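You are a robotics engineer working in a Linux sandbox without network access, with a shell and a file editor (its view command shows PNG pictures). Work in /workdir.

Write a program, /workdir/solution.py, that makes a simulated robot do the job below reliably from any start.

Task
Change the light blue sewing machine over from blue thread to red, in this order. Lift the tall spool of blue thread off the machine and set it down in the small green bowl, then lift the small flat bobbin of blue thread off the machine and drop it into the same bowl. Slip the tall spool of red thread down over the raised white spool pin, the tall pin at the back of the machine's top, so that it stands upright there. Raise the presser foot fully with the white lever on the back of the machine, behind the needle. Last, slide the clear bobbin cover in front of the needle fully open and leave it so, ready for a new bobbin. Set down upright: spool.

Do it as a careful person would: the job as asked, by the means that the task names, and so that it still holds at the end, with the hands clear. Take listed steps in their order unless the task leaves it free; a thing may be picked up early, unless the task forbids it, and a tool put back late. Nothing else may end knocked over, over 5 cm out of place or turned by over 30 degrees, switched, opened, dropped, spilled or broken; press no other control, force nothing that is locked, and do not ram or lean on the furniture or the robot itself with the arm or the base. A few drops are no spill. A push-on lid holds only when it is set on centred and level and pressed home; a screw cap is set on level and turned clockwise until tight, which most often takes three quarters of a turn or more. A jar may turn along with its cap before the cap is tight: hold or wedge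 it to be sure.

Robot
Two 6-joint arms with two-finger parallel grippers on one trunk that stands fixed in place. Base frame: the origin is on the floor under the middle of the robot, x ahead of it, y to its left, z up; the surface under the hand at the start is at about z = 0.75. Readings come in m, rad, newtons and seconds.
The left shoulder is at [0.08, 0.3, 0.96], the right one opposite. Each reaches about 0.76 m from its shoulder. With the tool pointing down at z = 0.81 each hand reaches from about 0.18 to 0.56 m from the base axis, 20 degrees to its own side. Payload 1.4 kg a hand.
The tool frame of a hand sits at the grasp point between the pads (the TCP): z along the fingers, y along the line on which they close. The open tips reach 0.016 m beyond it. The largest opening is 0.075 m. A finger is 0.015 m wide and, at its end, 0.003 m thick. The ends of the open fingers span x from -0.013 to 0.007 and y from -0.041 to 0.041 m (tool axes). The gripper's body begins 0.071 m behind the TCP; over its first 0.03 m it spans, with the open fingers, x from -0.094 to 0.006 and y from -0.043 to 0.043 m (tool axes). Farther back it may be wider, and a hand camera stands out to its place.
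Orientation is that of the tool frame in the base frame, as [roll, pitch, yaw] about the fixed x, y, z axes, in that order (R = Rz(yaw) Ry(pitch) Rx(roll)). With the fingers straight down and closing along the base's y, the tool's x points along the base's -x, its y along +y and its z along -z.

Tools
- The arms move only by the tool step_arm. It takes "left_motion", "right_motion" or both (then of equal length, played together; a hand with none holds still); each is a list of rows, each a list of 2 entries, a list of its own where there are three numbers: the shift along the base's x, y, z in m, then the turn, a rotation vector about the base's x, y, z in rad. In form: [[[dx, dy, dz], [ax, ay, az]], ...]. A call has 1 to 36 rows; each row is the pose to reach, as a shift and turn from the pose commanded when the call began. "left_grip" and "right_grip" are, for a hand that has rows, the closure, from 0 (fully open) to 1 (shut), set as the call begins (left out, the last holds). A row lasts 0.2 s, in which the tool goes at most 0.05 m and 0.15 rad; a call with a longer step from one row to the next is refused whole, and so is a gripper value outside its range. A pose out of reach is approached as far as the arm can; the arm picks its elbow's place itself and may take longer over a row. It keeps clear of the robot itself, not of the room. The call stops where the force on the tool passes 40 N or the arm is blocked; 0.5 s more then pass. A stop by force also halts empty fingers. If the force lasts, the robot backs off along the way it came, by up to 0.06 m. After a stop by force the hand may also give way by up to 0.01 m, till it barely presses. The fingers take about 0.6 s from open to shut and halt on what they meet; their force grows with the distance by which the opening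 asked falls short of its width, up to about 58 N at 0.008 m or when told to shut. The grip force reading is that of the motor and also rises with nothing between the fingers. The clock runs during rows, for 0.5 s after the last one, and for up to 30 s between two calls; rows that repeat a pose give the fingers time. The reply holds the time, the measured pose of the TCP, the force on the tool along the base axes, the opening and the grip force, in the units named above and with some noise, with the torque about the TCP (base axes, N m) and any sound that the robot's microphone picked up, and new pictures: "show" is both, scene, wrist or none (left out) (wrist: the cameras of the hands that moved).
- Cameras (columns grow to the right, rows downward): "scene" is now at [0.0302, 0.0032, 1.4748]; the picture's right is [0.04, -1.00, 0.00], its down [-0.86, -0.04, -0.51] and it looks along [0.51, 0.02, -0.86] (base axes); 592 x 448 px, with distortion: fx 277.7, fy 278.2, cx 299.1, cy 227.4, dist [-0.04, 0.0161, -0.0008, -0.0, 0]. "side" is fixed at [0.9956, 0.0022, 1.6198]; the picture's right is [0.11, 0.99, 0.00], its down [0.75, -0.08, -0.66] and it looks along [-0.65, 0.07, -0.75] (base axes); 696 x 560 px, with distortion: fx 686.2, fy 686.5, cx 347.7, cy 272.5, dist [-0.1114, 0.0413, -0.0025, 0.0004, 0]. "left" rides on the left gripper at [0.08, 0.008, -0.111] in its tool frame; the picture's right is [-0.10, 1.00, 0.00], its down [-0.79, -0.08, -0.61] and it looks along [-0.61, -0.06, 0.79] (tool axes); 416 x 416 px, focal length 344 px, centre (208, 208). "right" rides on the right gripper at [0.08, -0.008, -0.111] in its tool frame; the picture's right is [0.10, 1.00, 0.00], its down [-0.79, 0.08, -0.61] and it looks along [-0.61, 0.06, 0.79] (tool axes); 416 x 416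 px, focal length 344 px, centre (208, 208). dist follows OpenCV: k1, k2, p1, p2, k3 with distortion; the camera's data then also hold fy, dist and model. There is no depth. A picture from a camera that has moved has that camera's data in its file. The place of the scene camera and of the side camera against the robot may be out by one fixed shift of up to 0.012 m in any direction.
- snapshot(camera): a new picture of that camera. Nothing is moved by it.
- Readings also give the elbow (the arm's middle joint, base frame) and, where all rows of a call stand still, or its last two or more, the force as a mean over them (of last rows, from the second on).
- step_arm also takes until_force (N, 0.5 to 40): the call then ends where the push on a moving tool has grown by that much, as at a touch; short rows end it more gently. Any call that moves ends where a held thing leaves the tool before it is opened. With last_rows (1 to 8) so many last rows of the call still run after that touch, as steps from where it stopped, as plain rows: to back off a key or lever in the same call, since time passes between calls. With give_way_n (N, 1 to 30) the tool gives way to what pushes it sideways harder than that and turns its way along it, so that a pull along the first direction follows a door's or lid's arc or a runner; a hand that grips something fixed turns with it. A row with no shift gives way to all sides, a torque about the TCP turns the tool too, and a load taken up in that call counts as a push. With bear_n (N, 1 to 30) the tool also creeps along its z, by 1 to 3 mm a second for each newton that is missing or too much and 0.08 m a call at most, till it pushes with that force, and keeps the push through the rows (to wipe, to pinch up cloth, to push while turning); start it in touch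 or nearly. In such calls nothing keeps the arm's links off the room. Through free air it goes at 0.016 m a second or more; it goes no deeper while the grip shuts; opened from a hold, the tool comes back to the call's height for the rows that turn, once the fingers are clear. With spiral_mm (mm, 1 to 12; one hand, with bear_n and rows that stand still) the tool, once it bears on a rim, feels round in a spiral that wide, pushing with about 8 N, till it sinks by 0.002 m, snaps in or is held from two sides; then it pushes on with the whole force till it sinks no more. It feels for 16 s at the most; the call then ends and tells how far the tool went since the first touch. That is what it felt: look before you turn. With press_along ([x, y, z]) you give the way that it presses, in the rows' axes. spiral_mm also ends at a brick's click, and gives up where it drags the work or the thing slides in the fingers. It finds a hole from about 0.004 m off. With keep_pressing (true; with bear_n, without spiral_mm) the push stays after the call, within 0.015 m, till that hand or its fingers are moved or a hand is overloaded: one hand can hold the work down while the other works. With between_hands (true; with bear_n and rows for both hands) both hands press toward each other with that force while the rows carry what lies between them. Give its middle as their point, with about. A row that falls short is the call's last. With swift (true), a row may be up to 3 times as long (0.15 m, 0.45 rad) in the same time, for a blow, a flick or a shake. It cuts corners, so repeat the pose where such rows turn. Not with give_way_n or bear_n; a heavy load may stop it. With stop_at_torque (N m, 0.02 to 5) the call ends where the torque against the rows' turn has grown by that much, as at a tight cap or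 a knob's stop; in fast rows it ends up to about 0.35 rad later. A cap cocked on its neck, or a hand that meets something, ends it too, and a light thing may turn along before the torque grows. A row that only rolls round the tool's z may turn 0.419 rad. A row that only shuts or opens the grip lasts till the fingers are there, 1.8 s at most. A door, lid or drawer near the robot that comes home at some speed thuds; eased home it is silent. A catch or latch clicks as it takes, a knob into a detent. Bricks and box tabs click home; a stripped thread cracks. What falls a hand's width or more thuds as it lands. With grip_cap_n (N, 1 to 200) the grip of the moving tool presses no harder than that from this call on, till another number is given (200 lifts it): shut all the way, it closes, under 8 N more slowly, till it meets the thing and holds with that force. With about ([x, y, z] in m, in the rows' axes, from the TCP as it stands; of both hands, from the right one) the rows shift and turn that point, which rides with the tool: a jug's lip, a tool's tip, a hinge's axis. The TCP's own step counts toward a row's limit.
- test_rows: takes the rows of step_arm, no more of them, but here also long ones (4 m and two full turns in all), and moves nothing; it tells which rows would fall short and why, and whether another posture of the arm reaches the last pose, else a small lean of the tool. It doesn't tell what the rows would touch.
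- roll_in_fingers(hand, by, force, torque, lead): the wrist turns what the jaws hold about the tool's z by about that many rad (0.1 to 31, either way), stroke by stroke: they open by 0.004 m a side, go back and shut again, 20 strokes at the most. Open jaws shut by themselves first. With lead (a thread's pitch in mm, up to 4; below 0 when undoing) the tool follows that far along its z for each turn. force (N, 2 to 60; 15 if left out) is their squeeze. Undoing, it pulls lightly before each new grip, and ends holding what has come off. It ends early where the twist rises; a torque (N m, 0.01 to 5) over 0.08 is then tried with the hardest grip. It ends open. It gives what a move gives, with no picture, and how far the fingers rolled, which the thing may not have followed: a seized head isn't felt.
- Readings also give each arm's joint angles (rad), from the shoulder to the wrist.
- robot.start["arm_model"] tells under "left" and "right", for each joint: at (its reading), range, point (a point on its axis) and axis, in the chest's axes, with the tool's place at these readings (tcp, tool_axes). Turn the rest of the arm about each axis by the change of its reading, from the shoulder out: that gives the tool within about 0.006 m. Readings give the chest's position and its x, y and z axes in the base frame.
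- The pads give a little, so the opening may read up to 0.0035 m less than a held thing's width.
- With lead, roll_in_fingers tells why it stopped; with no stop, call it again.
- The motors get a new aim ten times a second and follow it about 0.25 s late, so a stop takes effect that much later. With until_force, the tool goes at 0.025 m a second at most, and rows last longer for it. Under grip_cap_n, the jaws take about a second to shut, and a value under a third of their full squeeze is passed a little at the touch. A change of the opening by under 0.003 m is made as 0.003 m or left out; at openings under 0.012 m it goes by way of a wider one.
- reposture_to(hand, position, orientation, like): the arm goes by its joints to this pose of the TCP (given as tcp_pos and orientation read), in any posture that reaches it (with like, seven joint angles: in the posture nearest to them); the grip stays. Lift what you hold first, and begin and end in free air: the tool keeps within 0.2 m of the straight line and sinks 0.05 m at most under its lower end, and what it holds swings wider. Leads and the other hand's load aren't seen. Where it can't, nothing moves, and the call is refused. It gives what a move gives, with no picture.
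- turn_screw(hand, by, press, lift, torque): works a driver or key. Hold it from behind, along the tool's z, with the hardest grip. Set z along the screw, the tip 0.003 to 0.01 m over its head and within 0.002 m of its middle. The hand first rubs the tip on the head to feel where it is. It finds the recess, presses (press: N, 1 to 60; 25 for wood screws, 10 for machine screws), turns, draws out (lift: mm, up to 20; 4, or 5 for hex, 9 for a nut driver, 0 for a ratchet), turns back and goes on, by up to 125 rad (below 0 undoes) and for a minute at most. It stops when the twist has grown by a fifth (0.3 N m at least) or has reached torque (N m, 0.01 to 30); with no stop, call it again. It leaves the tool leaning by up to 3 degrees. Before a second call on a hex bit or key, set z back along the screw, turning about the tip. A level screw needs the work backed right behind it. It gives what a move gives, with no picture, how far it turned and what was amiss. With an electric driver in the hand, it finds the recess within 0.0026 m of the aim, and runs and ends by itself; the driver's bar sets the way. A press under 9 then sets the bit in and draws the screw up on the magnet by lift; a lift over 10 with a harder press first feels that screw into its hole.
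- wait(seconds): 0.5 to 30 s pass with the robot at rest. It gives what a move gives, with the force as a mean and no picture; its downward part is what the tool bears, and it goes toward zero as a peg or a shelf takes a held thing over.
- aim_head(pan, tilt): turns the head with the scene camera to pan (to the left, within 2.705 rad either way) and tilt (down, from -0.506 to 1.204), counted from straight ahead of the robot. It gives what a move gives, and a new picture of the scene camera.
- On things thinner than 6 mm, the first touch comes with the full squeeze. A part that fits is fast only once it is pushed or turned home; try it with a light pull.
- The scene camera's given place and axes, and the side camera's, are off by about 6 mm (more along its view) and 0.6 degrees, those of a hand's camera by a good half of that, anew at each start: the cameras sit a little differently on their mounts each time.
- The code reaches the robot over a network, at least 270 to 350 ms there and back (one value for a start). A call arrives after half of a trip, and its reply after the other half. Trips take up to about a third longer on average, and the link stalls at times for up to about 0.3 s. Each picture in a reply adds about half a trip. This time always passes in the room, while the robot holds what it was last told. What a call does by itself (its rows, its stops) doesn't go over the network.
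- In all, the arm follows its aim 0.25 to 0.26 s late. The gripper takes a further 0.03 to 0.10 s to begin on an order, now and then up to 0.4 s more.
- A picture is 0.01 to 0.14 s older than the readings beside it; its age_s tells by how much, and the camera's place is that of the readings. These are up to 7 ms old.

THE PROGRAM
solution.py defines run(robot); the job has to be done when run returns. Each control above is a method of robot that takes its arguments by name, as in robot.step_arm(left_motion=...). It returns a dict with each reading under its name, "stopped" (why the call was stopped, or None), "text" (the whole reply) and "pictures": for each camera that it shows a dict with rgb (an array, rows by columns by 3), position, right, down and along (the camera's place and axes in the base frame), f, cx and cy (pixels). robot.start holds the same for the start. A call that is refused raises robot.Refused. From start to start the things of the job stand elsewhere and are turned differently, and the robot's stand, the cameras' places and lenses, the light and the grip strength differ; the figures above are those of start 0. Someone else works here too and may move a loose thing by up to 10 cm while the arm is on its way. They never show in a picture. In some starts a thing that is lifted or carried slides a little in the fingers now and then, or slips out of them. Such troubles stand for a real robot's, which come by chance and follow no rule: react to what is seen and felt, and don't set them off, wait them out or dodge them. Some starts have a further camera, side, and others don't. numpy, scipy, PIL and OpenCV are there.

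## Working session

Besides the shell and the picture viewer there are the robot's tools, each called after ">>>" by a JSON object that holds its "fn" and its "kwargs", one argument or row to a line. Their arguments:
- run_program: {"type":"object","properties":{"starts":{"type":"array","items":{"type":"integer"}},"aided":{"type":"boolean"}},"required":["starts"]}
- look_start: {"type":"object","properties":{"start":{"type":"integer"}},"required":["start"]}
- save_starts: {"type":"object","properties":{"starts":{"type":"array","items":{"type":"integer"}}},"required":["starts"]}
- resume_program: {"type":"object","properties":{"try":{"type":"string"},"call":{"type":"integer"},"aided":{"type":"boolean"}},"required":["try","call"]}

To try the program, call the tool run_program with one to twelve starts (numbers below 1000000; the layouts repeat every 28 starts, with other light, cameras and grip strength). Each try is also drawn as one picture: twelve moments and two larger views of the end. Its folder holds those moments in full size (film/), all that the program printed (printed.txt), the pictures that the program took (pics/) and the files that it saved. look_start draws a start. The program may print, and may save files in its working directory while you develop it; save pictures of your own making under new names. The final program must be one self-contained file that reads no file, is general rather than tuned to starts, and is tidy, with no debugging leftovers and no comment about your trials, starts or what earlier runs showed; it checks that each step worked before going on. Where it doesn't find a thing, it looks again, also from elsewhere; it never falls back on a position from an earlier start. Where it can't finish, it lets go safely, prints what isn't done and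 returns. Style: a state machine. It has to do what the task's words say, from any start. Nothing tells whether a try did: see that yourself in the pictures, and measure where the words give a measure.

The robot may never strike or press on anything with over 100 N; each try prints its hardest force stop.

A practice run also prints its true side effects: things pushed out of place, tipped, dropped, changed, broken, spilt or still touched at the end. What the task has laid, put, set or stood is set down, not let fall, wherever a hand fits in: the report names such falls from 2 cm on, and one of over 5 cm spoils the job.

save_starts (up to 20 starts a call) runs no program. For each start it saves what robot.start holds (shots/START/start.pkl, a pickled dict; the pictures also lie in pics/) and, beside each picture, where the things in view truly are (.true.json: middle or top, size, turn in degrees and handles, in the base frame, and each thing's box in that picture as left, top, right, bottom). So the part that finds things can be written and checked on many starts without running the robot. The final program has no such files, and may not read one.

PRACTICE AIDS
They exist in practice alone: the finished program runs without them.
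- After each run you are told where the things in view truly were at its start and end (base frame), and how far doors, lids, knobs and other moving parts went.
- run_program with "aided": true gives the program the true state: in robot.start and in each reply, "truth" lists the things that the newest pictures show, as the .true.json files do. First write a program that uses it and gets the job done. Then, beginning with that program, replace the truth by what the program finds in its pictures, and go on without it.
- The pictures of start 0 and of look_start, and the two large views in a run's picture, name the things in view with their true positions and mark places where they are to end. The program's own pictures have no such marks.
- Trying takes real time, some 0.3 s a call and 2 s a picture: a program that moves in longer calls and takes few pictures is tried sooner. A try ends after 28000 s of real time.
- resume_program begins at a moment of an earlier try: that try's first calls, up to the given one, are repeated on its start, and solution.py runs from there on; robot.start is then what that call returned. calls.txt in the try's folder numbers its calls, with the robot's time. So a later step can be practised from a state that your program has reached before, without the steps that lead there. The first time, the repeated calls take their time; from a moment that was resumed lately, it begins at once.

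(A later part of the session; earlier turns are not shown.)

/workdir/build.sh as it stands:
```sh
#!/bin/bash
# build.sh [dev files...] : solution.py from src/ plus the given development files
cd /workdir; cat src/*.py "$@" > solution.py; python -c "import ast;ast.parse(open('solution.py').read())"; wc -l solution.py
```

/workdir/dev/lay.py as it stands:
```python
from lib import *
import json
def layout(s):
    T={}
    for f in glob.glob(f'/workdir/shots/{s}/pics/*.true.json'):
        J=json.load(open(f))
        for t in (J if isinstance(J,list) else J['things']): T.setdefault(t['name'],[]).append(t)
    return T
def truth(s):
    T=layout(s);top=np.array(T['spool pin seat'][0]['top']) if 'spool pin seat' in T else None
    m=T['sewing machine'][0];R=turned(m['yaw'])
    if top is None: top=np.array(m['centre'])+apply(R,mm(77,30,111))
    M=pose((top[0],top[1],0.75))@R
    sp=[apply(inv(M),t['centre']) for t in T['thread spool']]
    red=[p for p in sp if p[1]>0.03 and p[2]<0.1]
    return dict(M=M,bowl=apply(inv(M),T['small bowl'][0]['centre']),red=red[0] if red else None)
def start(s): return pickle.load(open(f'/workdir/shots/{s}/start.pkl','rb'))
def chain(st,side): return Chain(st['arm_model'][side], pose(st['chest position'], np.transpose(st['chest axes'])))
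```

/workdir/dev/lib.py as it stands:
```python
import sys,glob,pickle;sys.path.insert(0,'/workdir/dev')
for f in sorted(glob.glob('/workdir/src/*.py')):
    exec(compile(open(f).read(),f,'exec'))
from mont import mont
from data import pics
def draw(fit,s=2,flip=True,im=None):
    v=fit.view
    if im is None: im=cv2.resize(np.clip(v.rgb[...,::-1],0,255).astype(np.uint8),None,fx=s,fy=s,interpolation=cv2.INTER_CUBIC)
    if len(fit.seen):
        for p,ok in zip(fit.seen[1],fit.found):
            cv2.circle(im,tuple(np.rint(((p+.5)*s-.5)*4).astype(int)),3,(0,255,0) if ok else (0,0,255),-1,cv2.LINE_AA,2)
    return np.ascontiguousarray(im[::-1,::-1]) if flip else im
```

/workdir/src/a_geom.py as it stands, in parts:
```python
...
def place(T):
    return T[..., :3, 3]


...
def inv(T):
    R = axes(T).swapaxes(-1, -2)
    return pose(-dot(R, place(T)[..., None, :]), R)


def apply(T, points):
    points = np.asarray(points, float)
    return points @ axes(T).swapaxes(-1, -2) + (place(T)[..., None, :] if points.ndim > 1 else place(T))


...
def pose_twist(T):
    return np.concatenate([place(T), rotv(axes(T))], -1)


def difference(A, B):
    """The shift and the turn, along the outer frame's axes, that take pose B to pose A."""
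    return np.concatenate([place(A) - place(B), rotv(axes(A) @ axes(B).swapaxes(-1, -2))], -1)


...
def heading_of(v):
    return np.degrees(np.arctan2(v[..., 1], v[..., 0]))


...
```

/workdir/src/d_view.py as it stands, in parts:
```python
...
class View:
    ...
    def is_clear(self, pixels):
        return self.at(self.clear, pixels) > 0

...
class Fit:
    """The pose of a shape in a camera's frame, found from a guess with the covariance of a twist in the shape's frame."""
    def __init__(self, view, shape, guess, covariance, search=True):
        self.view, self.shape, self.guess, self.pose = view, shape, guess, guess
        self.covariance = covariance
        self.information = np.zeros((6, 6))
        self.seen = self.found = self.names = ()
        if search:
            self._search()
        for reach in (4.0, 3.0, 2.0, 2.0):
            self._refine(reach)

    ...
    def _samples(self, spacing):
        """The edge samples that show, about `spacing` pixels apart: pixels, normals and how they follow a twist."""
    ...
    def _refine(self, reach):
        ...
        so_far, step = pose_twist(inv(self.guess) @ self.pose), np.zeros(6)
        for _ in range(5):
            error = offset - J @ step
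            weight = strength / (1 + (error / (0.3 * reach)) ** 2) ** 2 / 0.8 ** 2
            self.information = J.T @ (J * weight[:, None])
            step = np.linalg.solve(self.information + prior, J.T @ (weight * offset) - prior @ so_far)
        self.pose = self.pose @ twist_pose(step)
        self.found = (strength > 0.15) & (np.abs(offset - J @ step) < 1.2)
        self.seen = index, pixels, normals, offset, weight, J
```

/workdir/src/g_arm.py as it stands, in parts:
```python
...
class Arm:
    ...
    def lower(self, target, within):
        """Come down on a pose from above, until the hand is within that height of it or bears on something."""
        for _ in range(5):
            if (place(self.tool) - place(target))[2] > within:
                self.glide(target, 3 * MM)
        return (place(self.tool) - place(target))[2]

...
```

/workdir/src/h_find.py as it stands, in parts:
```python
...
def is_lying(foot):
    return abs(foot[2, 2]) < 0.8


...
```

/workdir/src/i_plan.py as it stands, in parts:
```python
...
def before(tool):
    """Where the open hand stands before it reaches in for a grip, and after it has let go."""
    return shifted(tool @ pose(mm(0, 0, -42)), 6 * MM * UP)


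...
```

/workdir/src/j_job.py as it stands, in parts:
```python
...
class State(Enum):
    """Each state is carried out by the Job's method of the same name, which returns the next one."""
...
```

```bash
cd /workdir
cat > dev/hook.py <<'EOF'


# ================= development only =================
import pickle, time, traceback
np.set_printoptions(linewidth=200, suppress=True, precision=1)
SC = np.r_[[1e3] * 3, [57.3] * 3]
LOG = []; FITS = []; VIEWS = []; JOB = []; T0 = time.time()
def N(): return '#%d' % (len(LOG) - 1)
def hp(T): return '%s h%.0f p%.0f' % (place(T) * 1e3, heading_of(T[:3, 2] - .5 * T[:3, 0]), -np.degrees(np.arcsin(T[2, 2])))
class Logged:
    def __init__(s, r): s._r = r; s.start = r.start; s.Refused = r.Refused; LOG.append(dict(name='start', kw={}, o=r.start))
    def __getattr__(s, n):
        def call(**kw):
            o = getattr(s._r, n)(**kw); LOG.append(dict(name=n, kw=kw, o=o))
            if o.get('stopped'): print(' ', N(), 'stopped:', o['stopped'])
            if o.get('sound'): print(' ', N(), 'sound:', o['sound'])
            return o
        return call
_fit_init = Fit.__init__
_refine = Fit._refine
def _ref(s, reach):
    index, _, pixels, normals, mix, by_twist = s._samples(3.0)
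    keep = s.view.is_clear(pixels + 2 * normals) & s.view.is_clear(pixels - 2 * normals)
    s.pixels = pixels[keep]; _refine(s, reach)
Fit._refine = _ref
def _fit(s, *a, **k):
    _fit_init(s, *a, **k)
    FITS.append(dict(call=len(LOG) - 1, names=sorted(set(map(str, s.shape.name))), guess=s.guess, pose=s.pose, info=s.information, count=s.count, share=s.share,
                     pixels=s.pixels, found=s.found, camera=s.view.camera, cov=s.covariance, size=s.view.width))
Fit.__init__ = _fit
def last(): return '%d %.2f' % (FITS[-1]['count'], FITS[-1]['share'])
def wrap(owner, name, after=None, before=None):
    old = owner[name] if isinstance(owner, dict) else getattr(owner, name)
    def new(*a, **k):
        b = before(*a, **k) if before else None
        r = old(*a, **k)
        if after: after(r, b, *a, **k)
        return r
    owner.__setitem__(name, new) if isinstance(owner, dict) else setattr(owner, name, new)
def _corr(g, before, s, view):
    print(' ', N(), s.side[0], 'look', last(), 'ok' if g else 'BAD', 'moved', difference(s.tool, before) * SC, 'at', hp(s.tool))
    VIEWS.append(dict(call=len(LOG) - 1, side=s.side, camera=view.camera, tool=s.tool, q=s.q, good=g, fit=len(FITS) - 1, clear=view.clear.copy(), gap=s.gap, mount=s.camera,
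                      held=s.held, errors=s.calibration.errors))
wrap(Arm, 'correct', _corr, lambda s, v: s.tool)
wrap(Arm, 'calibrate', lambda r, b, s: print('  offsets', s.side, np.degrees(s.calibration.errors[:6])))
wrap(Arm, 'glide', lambda r, b, s, T, *a, **k: print(' ', N(), 'glide miss', difference(s.tool, T) * SC, 'q3 %.2f' % s.q[2]))
wrap(Arm, 'set_gap', lambda r, b, s, *a, **k: print(' ', N(), 'gap %.1f' % (s.gap * 1e3)))
wrap(globals(), 'recognise', lambda r, b, v, thing, foot, d: print('    recognise', thing.name, last(), None if r is None else place(r) * 1e3, 'guess', place(foot) * 1e3, 'lying' * int(is_lying(foot))))
wrap(Job, 'feel_hold', lambda r, b, s, v: print('    hold', r, last(), pose_twist(inv(b) @ s.arm.held) * SC), lambda s, v: s.arm.held)
def truths():
    o = LOG[-1]['o']
    if not JOB or JOB[0].base is None: return []
    return [(t['name'], np.round(apply(JOB[0].base, t['centre']) * 1e3).tolist(), t.get('tilt'), t.get('now')) for t in o.get('truth', []) if 'centre' in t]
for _s in State:
    if _s is not State.END: wrap(Job, _s.name.lower(), None, lambda s, n=_s.name: (JOB.append(s), print('==', n, N(), 't=%.0f' % (time.time() - T0)) if n != 'NEXT_STEP' else None))
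_run = run
def run(robot):
    try: _run(Logged(robot))
    except Exception: traceback.print_exc()
    finally: pickle.dump(dict(log=LOG, fits=FITS, views=VIEWS, base=JOB[0].base if JOB else None), open('log.pkl', 'wb'))
EOF
python - <<'EOF'
p='src/d_view.py'; s=open(p).read()
s=s.replace("self.seen = self.found = self.names = ()","self.found = self.names = ()").replace("        self.seen = index, pixels, normals, offset, weight, J\n","")
open(p,'w').write(s)
EOF
./build.sh dev/hook.py
```

```text
1696 solution.py
```

>>> {"fn": "run_program", "kwargs": {
  "starts": [0],
  "aided": true
}}

```text
start 0: the program ran to its end; ended at 575 s after 162 calls; force stops 0; side effects: none; picture: runs/018_start0/film.png
truly, at the start (base frame, m): thread spool middle [0.6, 0.117, 1.008], turned 0.0 degrees; small bowl middle [0.316, -0.1, 0.773], turned 160.0 degrees; wound bobbin middle [0.62, 0.094, 0.996], turned 0.0 degrees; thread spool middle [0.625, 0.23, 0.772], turned -126.0 degrees; spool pin seat top [0.6, 0.117, 0.986], turned 0.0 degrees; presser foot lever middle [0.451, 0.159, 0.885], turned to -0.0 degrees (shut 0.0, open 55.0); bobbin cover middle [0.453, 0.059, 0.816], slid to 0.0 (shut 0.0, open 0.034); empty bobbin middle [0.495, -0.2, 0.756], turned 0.0 degrees; presser foot middle [0.45, 0.112, 0.843], slid to -0.0 (shut 0.0, open 0.008); dotted cotton patch middle [0.552, -0.336, 0.751], its own corners [[0.489, -0.424, 0.751], [0.617, -0.418, 0.751], [0.612, -0.251, 0.751], [0.485, -0.258, 0.752]], 100% lying open; sewing machine middle [0.523, 0.087, 0.875], turned 0.0 degrees; tension dial middle [0.467, 0.046, 0.954], turned to 80.0 degrees (shut 0.0, open 160.0); wound bobbin middle [0.485, -0.08, 0.756], turned 0.0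 degrees; button middle [0.55, -0.51, 0.752], turned 160.0 degrees; spool pin middle [0.6, 0.117, 1.01], slid to 0.032 (shut 0.0, open 0.032); stitch dial middle [0.524, 0.03, 0.947], turned to 40.0 degrees (shut 0.0, open 280.0)
truly, at the end (base frame, m): thread spool middle [0.316, -0.104, 0.779], turned -71.0 degrees; small bowl middle [0.314, -0.098, 0.773], turned 158.0 degrees; wound bobbin middle [0.314, -0.082, 0.767], turned -6.0 degrees; thread spool middle [0.625, 0.23, 0.772], turned -126.0 degrees; spool pin seat top [0.6, 0.117, 0.986], turned 0.0 degrees; presser foot lever middle [0.451, 0.159, 0.885], turned to -0.0 degrees (shut 0.0, open 55.0); bobbin cover middle [0.453, 0.059, 0.816], slid to 0.0 (shut 0.0, open 0.034); presser foot middle [0.45, 0.112, 0.843], slid to -0.0 (shut 0.0, open 0.008); tension dial middle [0.467, 0.045, 0.954], turned to 80.0 degrees (shut 0.0, open 160.0); spool pin middle [0.6, 0.117, 1.01], slid to 0.032 (shut 0.0, open 0.032); sewing machine middle [0.523, 0.086, 0.875], turned 0.0 degrees; stitch dial middle [0.524, 0.03, 0.947], turned to 40.0 degrees (shut 0.0, open 280.0); empty bobbin middle [0.495, -0.2, 0.756], turned 0.0 degrees; winder spindle middle [0.62, 0.094, 0.995], turned to 1.1 degrees (shut 0.0, open 360.0); dotted cotton patch middle [0.552, -0.336, 0.751], its own corners [[0.489, -0.424, 0.751], [0.617, -0.418, 0.751], [0.612, -0.251, 0.751], [0.485, -0.258, 0.752]], 100% lying open; wound bobbin middle [0.485, -0.08, 0.756], turned 0.0 degrees
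truly, parts that move: presser foot lever turns from 0 (shut) to 55 (open) degrees: -0 at the start, -0 to -0 on the way, -0 at the end; bobbin cover slides from 0 (shut) to 34 (open) mm: 0 at the start, 0 to 0 on the way, 0 at the end; presser foot slides from 0 (shut) to 8 (open) mm: -0 at the start, -0 to -0 on the way, -0 at the end; tension dial turns from 0 (shut) to 160 (open) degrees: 80 at the start, 80 to 80 on the way, 80 at the end; spool pin slides from 0 (shut) to 32 (open) mm: 32 at the start, 32 to 32 on the way, 32 at the end; stitch dial turns from 0 (shut) to 280 (open) degrees: 40 at the start, 40 to 40 on the way, 40 at the end; winder spindle turns from 0 (shut) to 360 (open) degrees: -0 at the start, -0 to 1.5 on the way, 1.1 at the end; reverse lever slides from 0 (shut) to 12 (open) mm: -0 at the start, -0 to -0 on the way, -0 at the end
.9] 
== GRASP #117 t=520
GRASP: no hand can take the blue bobbin where it is
== RECOVER #117 t=542
== FIND #117 t=542
  #120 r look 0 0.00 BAD moved [0. 0. 0. 0. 0. 0.] at [  33.4 -616.7  102.1] h-22 p47
    recognise blue bobbin 11 0.73 None guess [ 240.6 -686.8    1.1] 
    recognise blue bobbin 10 0.45 None guess [ 186.5 -623.1    0. ] 
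    recognise blue bobbin 10 0.67 None guess [ 240.4 -685.8    0. ] 
  #125 r look 0 0.00 BAD moved [0. 0. 0. 0. 0. 0.] at [  38.1 -578.2  100.8] h-18 p54
    recognise blue bobbin 8 0.38 None guess [ 183.1 -617.9    0. ] 
    recognise blue bobbin 10 0.48 None guess [ 185.8 -623.9    0. ] 
    recognise blue bobbin 11 0.58 None guess [ 238.4 -686.4    0. ] 
  #128 r look 0 0.00 BAD moved [0. 0. 0. 0. 0. 0.] at [  26.5 -610.   104.2] h-21 p46
    recognise blue bobbin 10 0.67 None guess [ 232.6 -678.     0. ] 
    recognise blue bobbin 11 0.55 None guess [ 186.6 -621.9    0. ] 
    recognise blue bobbin 10 0.71 None guess [ 241.2 -684.6   -0. ] 
  #133 r look 0 0.00 BAD moved [0. 0. 0. 0. 0. 0.] at [   4.5 -404.2  105.4] h-2 p68
    recognise blue bobbin 0 0.00 None guess [  93.1 -404.6   10. ] lying
  #136 r look 122 0.92 ok moved [-1.  -1.   0.4  0.  -0.3  0.1] at [-359.  -276.3  103.3] h38 p67
    recognise blue bobbin 11 0.41 None guess [-295.2 -219.1   -0. ] 
  #140 l look 69 1.00 ok moved [ 0.1 -0.5  0.3 -0.1  0.1  0.1] at [-113.   152.   172.3] h-14 p73
  #143 l look 119 0.86 ok moved [-0.2 -0.9  1.5 -0.2 -0.2  0.1] at [-323.6  137.5  173.1] h-8 p73
  #146 l look 58 0.60 ok moved [ 0.  -0.1  0.4 -0.  -0.  -0.1] at [-249.4   46.2  366.7] h-22 p59
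  #149 l look 93 0.93 ok moved [ 0.6  0.5  0.6 -0.2 -0.1  0.1] at [-412.8   61.7  185. ] h-42 p72
  #152 l look 112 0.78 ok moved [ 0.2  0.1 -0.5  0.2 -0.1  0.1] at [-295.4  -96.4  205. ] h-29 p73
  #155 l look 0 0.00 BAD moved [0. 0. 0. 0. 0. 0.] at [-328.7 -144.7  100. ] h-53 p68
    recognise blue bobbin 6 0.24 None guess [-279.9 -213.7   -0. ] 
  #158 l look 0 0.00 BAD moved [0. 0. 0. 0. 0. 0.] at [-325.3 -162.9   99. ] h-55 p68
    recognise blue bobbin 11 0.42 None guess [-276.9 -234.9   -0. ] 
  #161 l look 77 0.76 ok moved [ 0.3  0.4 -0.1 -0.  -0.   0.1] at [-144.2 -160.6  177.9] h-9 p66
FIND: the blue bobbin is nowhere to be seen
== RECOVER #161 t=680
== GIVE_UP #161 t=680
== CLEAR_HANDS #161 t=680
Not done: drop the blue bobbin into the bowl.
Not done: slip the red spool over the spool pin.
Not done: raise the presser foot.
Not done: slide the bobbin cover open.
```

```bash
cd /workdir; head -75 runs/018_start0/printed.txt | cut -c1-170; cd dev; python show.py 18 0:75 0.8
```

```text
== SURVEY #0 t=1
  #6 r look 323 0.89 ok moved [-8.5  1.7  7.4 -0.6 -0.5 -3.1] at [-191.4 -270.7  258.3] h61 p53
  #9 r look 386 0.79 ok moved [ 0.4  1.5 -0.8 -0.5  0.2  0. ] at [-125.3 -215.1  211. ] h74 p49
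  #12 r look 339 0.87 ok moved [-0.1  0.4  0.4 -0.2 -0.1 -0. ] at [-177.7 -202.   199.4] h57 p45
  #15 r look 358 0.87 ok moved [0.1 0.4 0.1 0.1 0.1 0.2] at [-194.6 -197.4  178.4] h53 p40
  offsets right [ 0.1  0.1 -0.1 -1.6  1.8  2.9]
  #19 l look 279 0.84 ok moved [-4.   2.6  7.2 -1.7  1.3  1.2] at [-221.4  212.3  221.2] h-58 p45
  #22 l look 297 0.85 ok moved [-0.4 -2.1  0.4 -0.   0.1 -0.2] at [-194.   168.4  223. ] h-58 p49
  #25 l look 268 0.73 ok moved [ 0.2  0.5  0.7  0.  -0.1 -0. ] at [-157.6  143.2  221.6] h-65 p52
  #28 l look 291 0.77 ok moved [ 1.1  1.2  0.2  0.  -0.   0.2] at [-179.7  146.3  173.1] h-58 p40
  offsets left [-0.   0.1 -0.4  0.7 -1.2  1.7]
Done: find the sewing machine.
== FIND #28 t=49
  #33 l look 0 0.00 BAD moved [0. 0. 0. 0. 0. 0.] at [-339.7 -130.5  130.2] h-56 p68
    recognise bowl 63 0.58 [-285.7 -214.7    0.8] guess [-284.8 -216.6    0. ] 
  #36 l look 36 0.40 BAD moved [0. 0. 0. 0. 0. 0.] at [-69.4  18.9 309.6] h-14 p54
    recognise blue spool 42 0.64 [  0.7   3.5 234.6] guess [ -0.4   0.5 236. ] 
== GRASP #36 t=64
  #39 gap 43.9
  #40 l look 72 0.67 ok moved [-1.3 -0.   0.8 -0.3  0.1 -0. ] at [-31.1  14.8 302.4] h-20 p36
    recognise blue spool 61 0.69 [  0.4   0.9 235. ] guess [  0.7   3.5 234.6] 
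  #41 glide miss [-0.3  0.8  1.2 -0.1 -0.1 -0.1] q3 1.26
  #42 l look 63 0.56 ok moved [-0.2 -1.3 -0.1  0.1 -0.1  0.2] at [  0.4   0.  271. ] h-20 p36
    recognise blue spool 79 0.75 [ -0.8   0.2 235.5] guess [  0.4   0.9 235. ] 
  #43 gap 23.4
  #44 glide miss [ 1.1 -1.1 -0.3 -0.1 -0.1 -0.1] q3 0.91
== CARRY #44 t=82
  #45 l look 16 0.67 BAD moved [0. 0. 0. 0. 0. 0.] at [  4.5  -2.1 334. ] h-20 p35
    hold True 57 0.77 [-0.6  0.3  0.2  0.2  2.4  0. ]
== STAND_IN_BOWL #45 t=84
  #48 l look 0 0.00 BAD moved [0. 0. 0. 0. 0. 0.] at [-287.4 -217.2  101. ] h-90 p33
    hold True 53 0.70 [-0.   0.5  0.1  0.5 -0.5 -0. ]
    recognise bowl 50 0.65 [-286.8 -217.1    1.6] guess [-285.7 -214.7    0.8] 
  #49 glide miss [-1.1  2.1  0.7 -0.2  0.1  0. ] q3 2.10
  #50 glide miss [ 1.4 -1.9  4.1 -0.6 -0.5 -0.1] q3 2.09
  #51 glide miss [ 2.  -3.4  3.9 -0.9 -0.8 -0.1] q3 2.09
  #52 glide miss [ 2.1 -3.5  3.8 -0.7 -0.6 -0.1] q3 2.08
  #53 glide miss [ 1.1 -3.3  3.8 -0.8 -0.6 -0.3] q3 2.08
  #54 glide miss [ 1.4 -2.8  3.6 -0.9 -0.5 -0.2] q3 2.09
  #55 glide miss [ 1.5 -2.5  3.5 -0.9 -0.6 -0.2] q3 2.09
  #56 gap 44.3
  #57 glide miss [ 0.5 -0.7  1.9 -0.3 -0.1  0.3] q3 2.20
== FIND #57 t=107
  #60 l look 0 0.00 BAD moved [0. 0. 0. 0. 0. 0.] at [-331.9 -149.   123.6] h-55 p68
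    recognise blue spool 46 0.92 [-284.5 -222.4    5.6] guess [-284.9 -220.2    5.6] 
Done: stand the blue spool in the bowl.
== FIND #60 t=112
  #63 l look 39 0.43 BAD moved [0. 0. 0. 0. 0. 0.] at [-80.9   8.8 316.3] h-16 p54
    recognise blue bobbin 14 0.58 [ 19.3 -22.  239.9] guess [ 19.2 -23.1 240. ] 
== GRASP #63 t=118
  #66 gap 33.8
  #67 l look 100 0.94 ok moved [-0.1 -0.7  0.1  0.2  0.  -0.1] at [-16.4   5.7 275.2] h-40 p24
    recognise blue bobbin 22 0.63 [ 20.7 -23.1 239.6] guess [ 19.3 -22.  239.9] 
  #68 glide miss [ 0.   1.1  1.7 -0.3  0.2 -0.1] q3 1.45
  #69 l look 87 0.97 ok moved [-0.2  0.7  0.3  0.   0.  -0.1] at [ 14.6 -16.3 255.7] h-40 p24
    recognise blue bobbin 27 0.66 [ 19.5 -23.7 240. ] guess [ 20.7 -23.1 239.6] 
  #70 glide miss [ 1.2  2.1  1.5 -0.1  0.1  0.4] q3 1.46
  #71 l look 86 0.96 ok moved [-0.   0.2  0.   0.   0.  -0. ] at [ 14.7 -16.6 255.6] h-40 p24
    recognise blue bobbin 26 0.65 [ 19.5 -23.7 240. ] guess [ 19.5 -23.7 240. ] 
  #72 glide miss [ 0.9  1.7  1.4 -0.2 -0.3  0.2] q3 1.47
  #73 l look 86 0.96 ok moved [ 0.1  0.2 -0.  -0.  -0.  -0. ] at [ 14.3 -16.7 255.5] h-40 p24
    recognise blue bobbin 27 0.69 [ 19.6 -24.3 240.2] guess [ 19.5 -23.7 240. ] 
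  #74 gap 19.1
  #75 glide miss [-0.7 -0.8  0.7 -0.1 -0.2  0.1] q3 1.38
== CARRY #75 t=143
  #76 l look 67 0.75 ok moved [-0.1 -0.  -0.5  0.1  0.   0. ] at [ 12.7 -20.3 285.5] h-40 p23
    hold False 13 0.52 [0. 0. 0. 0. 0. 0.]
== DROP_IN_BOWL #76 t=145
  #79 l look 0 0.00 BAD moved [0. 0. 0. 0. 0. 0.] at [-288.  -173.5  124.3] h-90 p23
    hold True 24 0.96 [-0.2  0.   0.1  0.1 -0.1 -0. ]
    recognise bowl 51 0.93 [-287.8 -212.8    0.1] guess [-286.8 -217.1    1.6] 
  #80 glide miss [-1.4  3.7 -1.9  0.6  0.4  0. ] q3 2.36
  #81 gap 34.0
  #82 glide miss [-0.7  1.3  1.3 -0.1 -0.   0.3] q3 2.46
== FIND #82 t=162
[3, 6, 9, 12, 15, 19, 22, 25, 28, 30, 33, 36, 40, 42, 45, 48, 60, 63, 67, 69, 71, 73]
```

View /tmp/m.png

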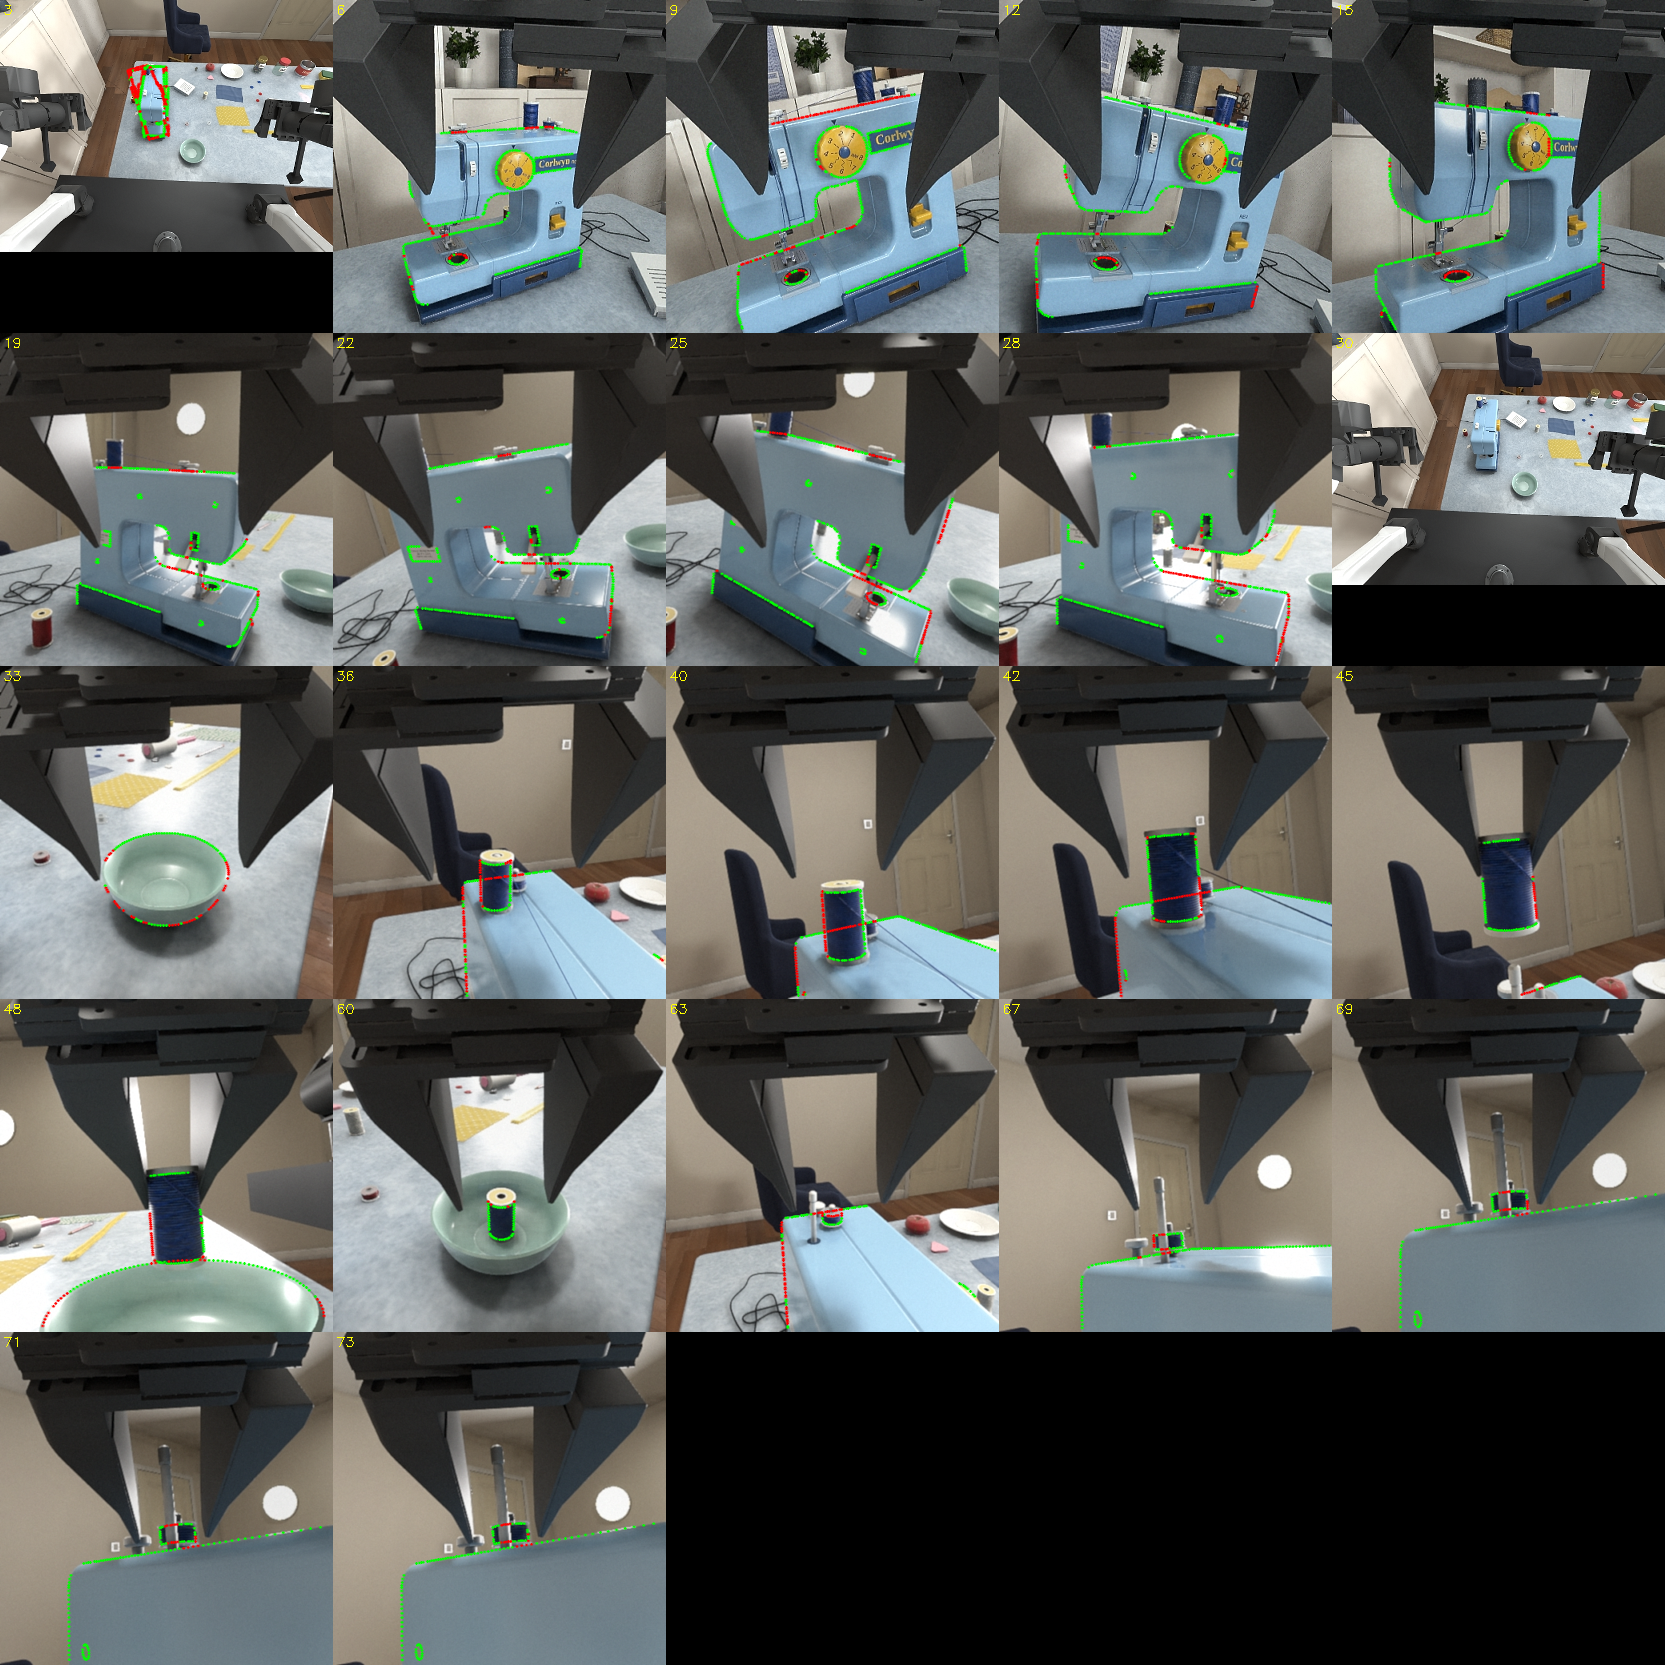

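```bash
cd /workdir; sed -n 76,100p runs/018_start0/printed.txt | cut -c1-150; cd dev; python show.py 18 76:100 1.0
```

```text
  #85 l look 23 0.88 BAD moved [0. 0. 0. 0. 0. 0.] at [-340.3 -104.5  109.7] h-53 p68
    recognise blue bobbin 5 0.20 None guess [-289.3 -173.9   10. ] 
  #90 r look 0 0.00 BAD moved [0. 0. 0. 0. 0. 0.] at [  41.4 -578.7  106.1] h-19 p53
    recognise blue bobbin 10 0.53 None guess [ 183.6 -618.2    0. ] 
    recognise blue bobbin 10 0.53 None guess [ 186.  -622.5    0. ] 
    recognise blue bobbin 12 0.67 [ 239.3 -686.4    0.2] guess [ 239.2 -684.7    0. ] 
== GRASP #90 t=178
GRASP: no hand can take the blue bobbin where it is
== RECOVER #90 t=196
== FIND #90 t=196
  #93 r look 0 0.00 BAD moved [0. 0. 0. 0. 0. 0.] at [  32.  -615.    95.3] h-22 p47
    recognise blue bobbin 13 0.81 [ 242.1 -686.1    0.6] guess [ 239.3 -686.4    0.2] 
== GRASP #93 t=209
GRASP: no hand can take the blue bobbin where it is
== RECOVER #93 t=230
== FIND #93 t=230
  #96 r look 0 0.00 BAD moved [0. 0. 0. 0. 0. 0.] at [  36.6 -616.2  105.3] h-21 p46
    recognise blue bobbin 13 0.72 [ 240.5 -686.     0.5] guess [ 242.1 -686.1    0.6] 
== GRASP #96 t=244
GRASP: no hand can take the blue bobbin where it is
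== RECOVER #96 t=266
== FIND #96 t=266
  #99 r look 0 0.00 BAD moved [0. 0. 0. 0. 0. 0.] at [  33.8 -616.1  100. ] h-22 p47
    recognise blue bobbin 14 0.82 [ 240.7 -686.2    0.6] guess [ 240.5 -686.     0.5] 
== GRASP #99 t=284
[76, 79, 85, 87, 90, 93, 96, 99]
```

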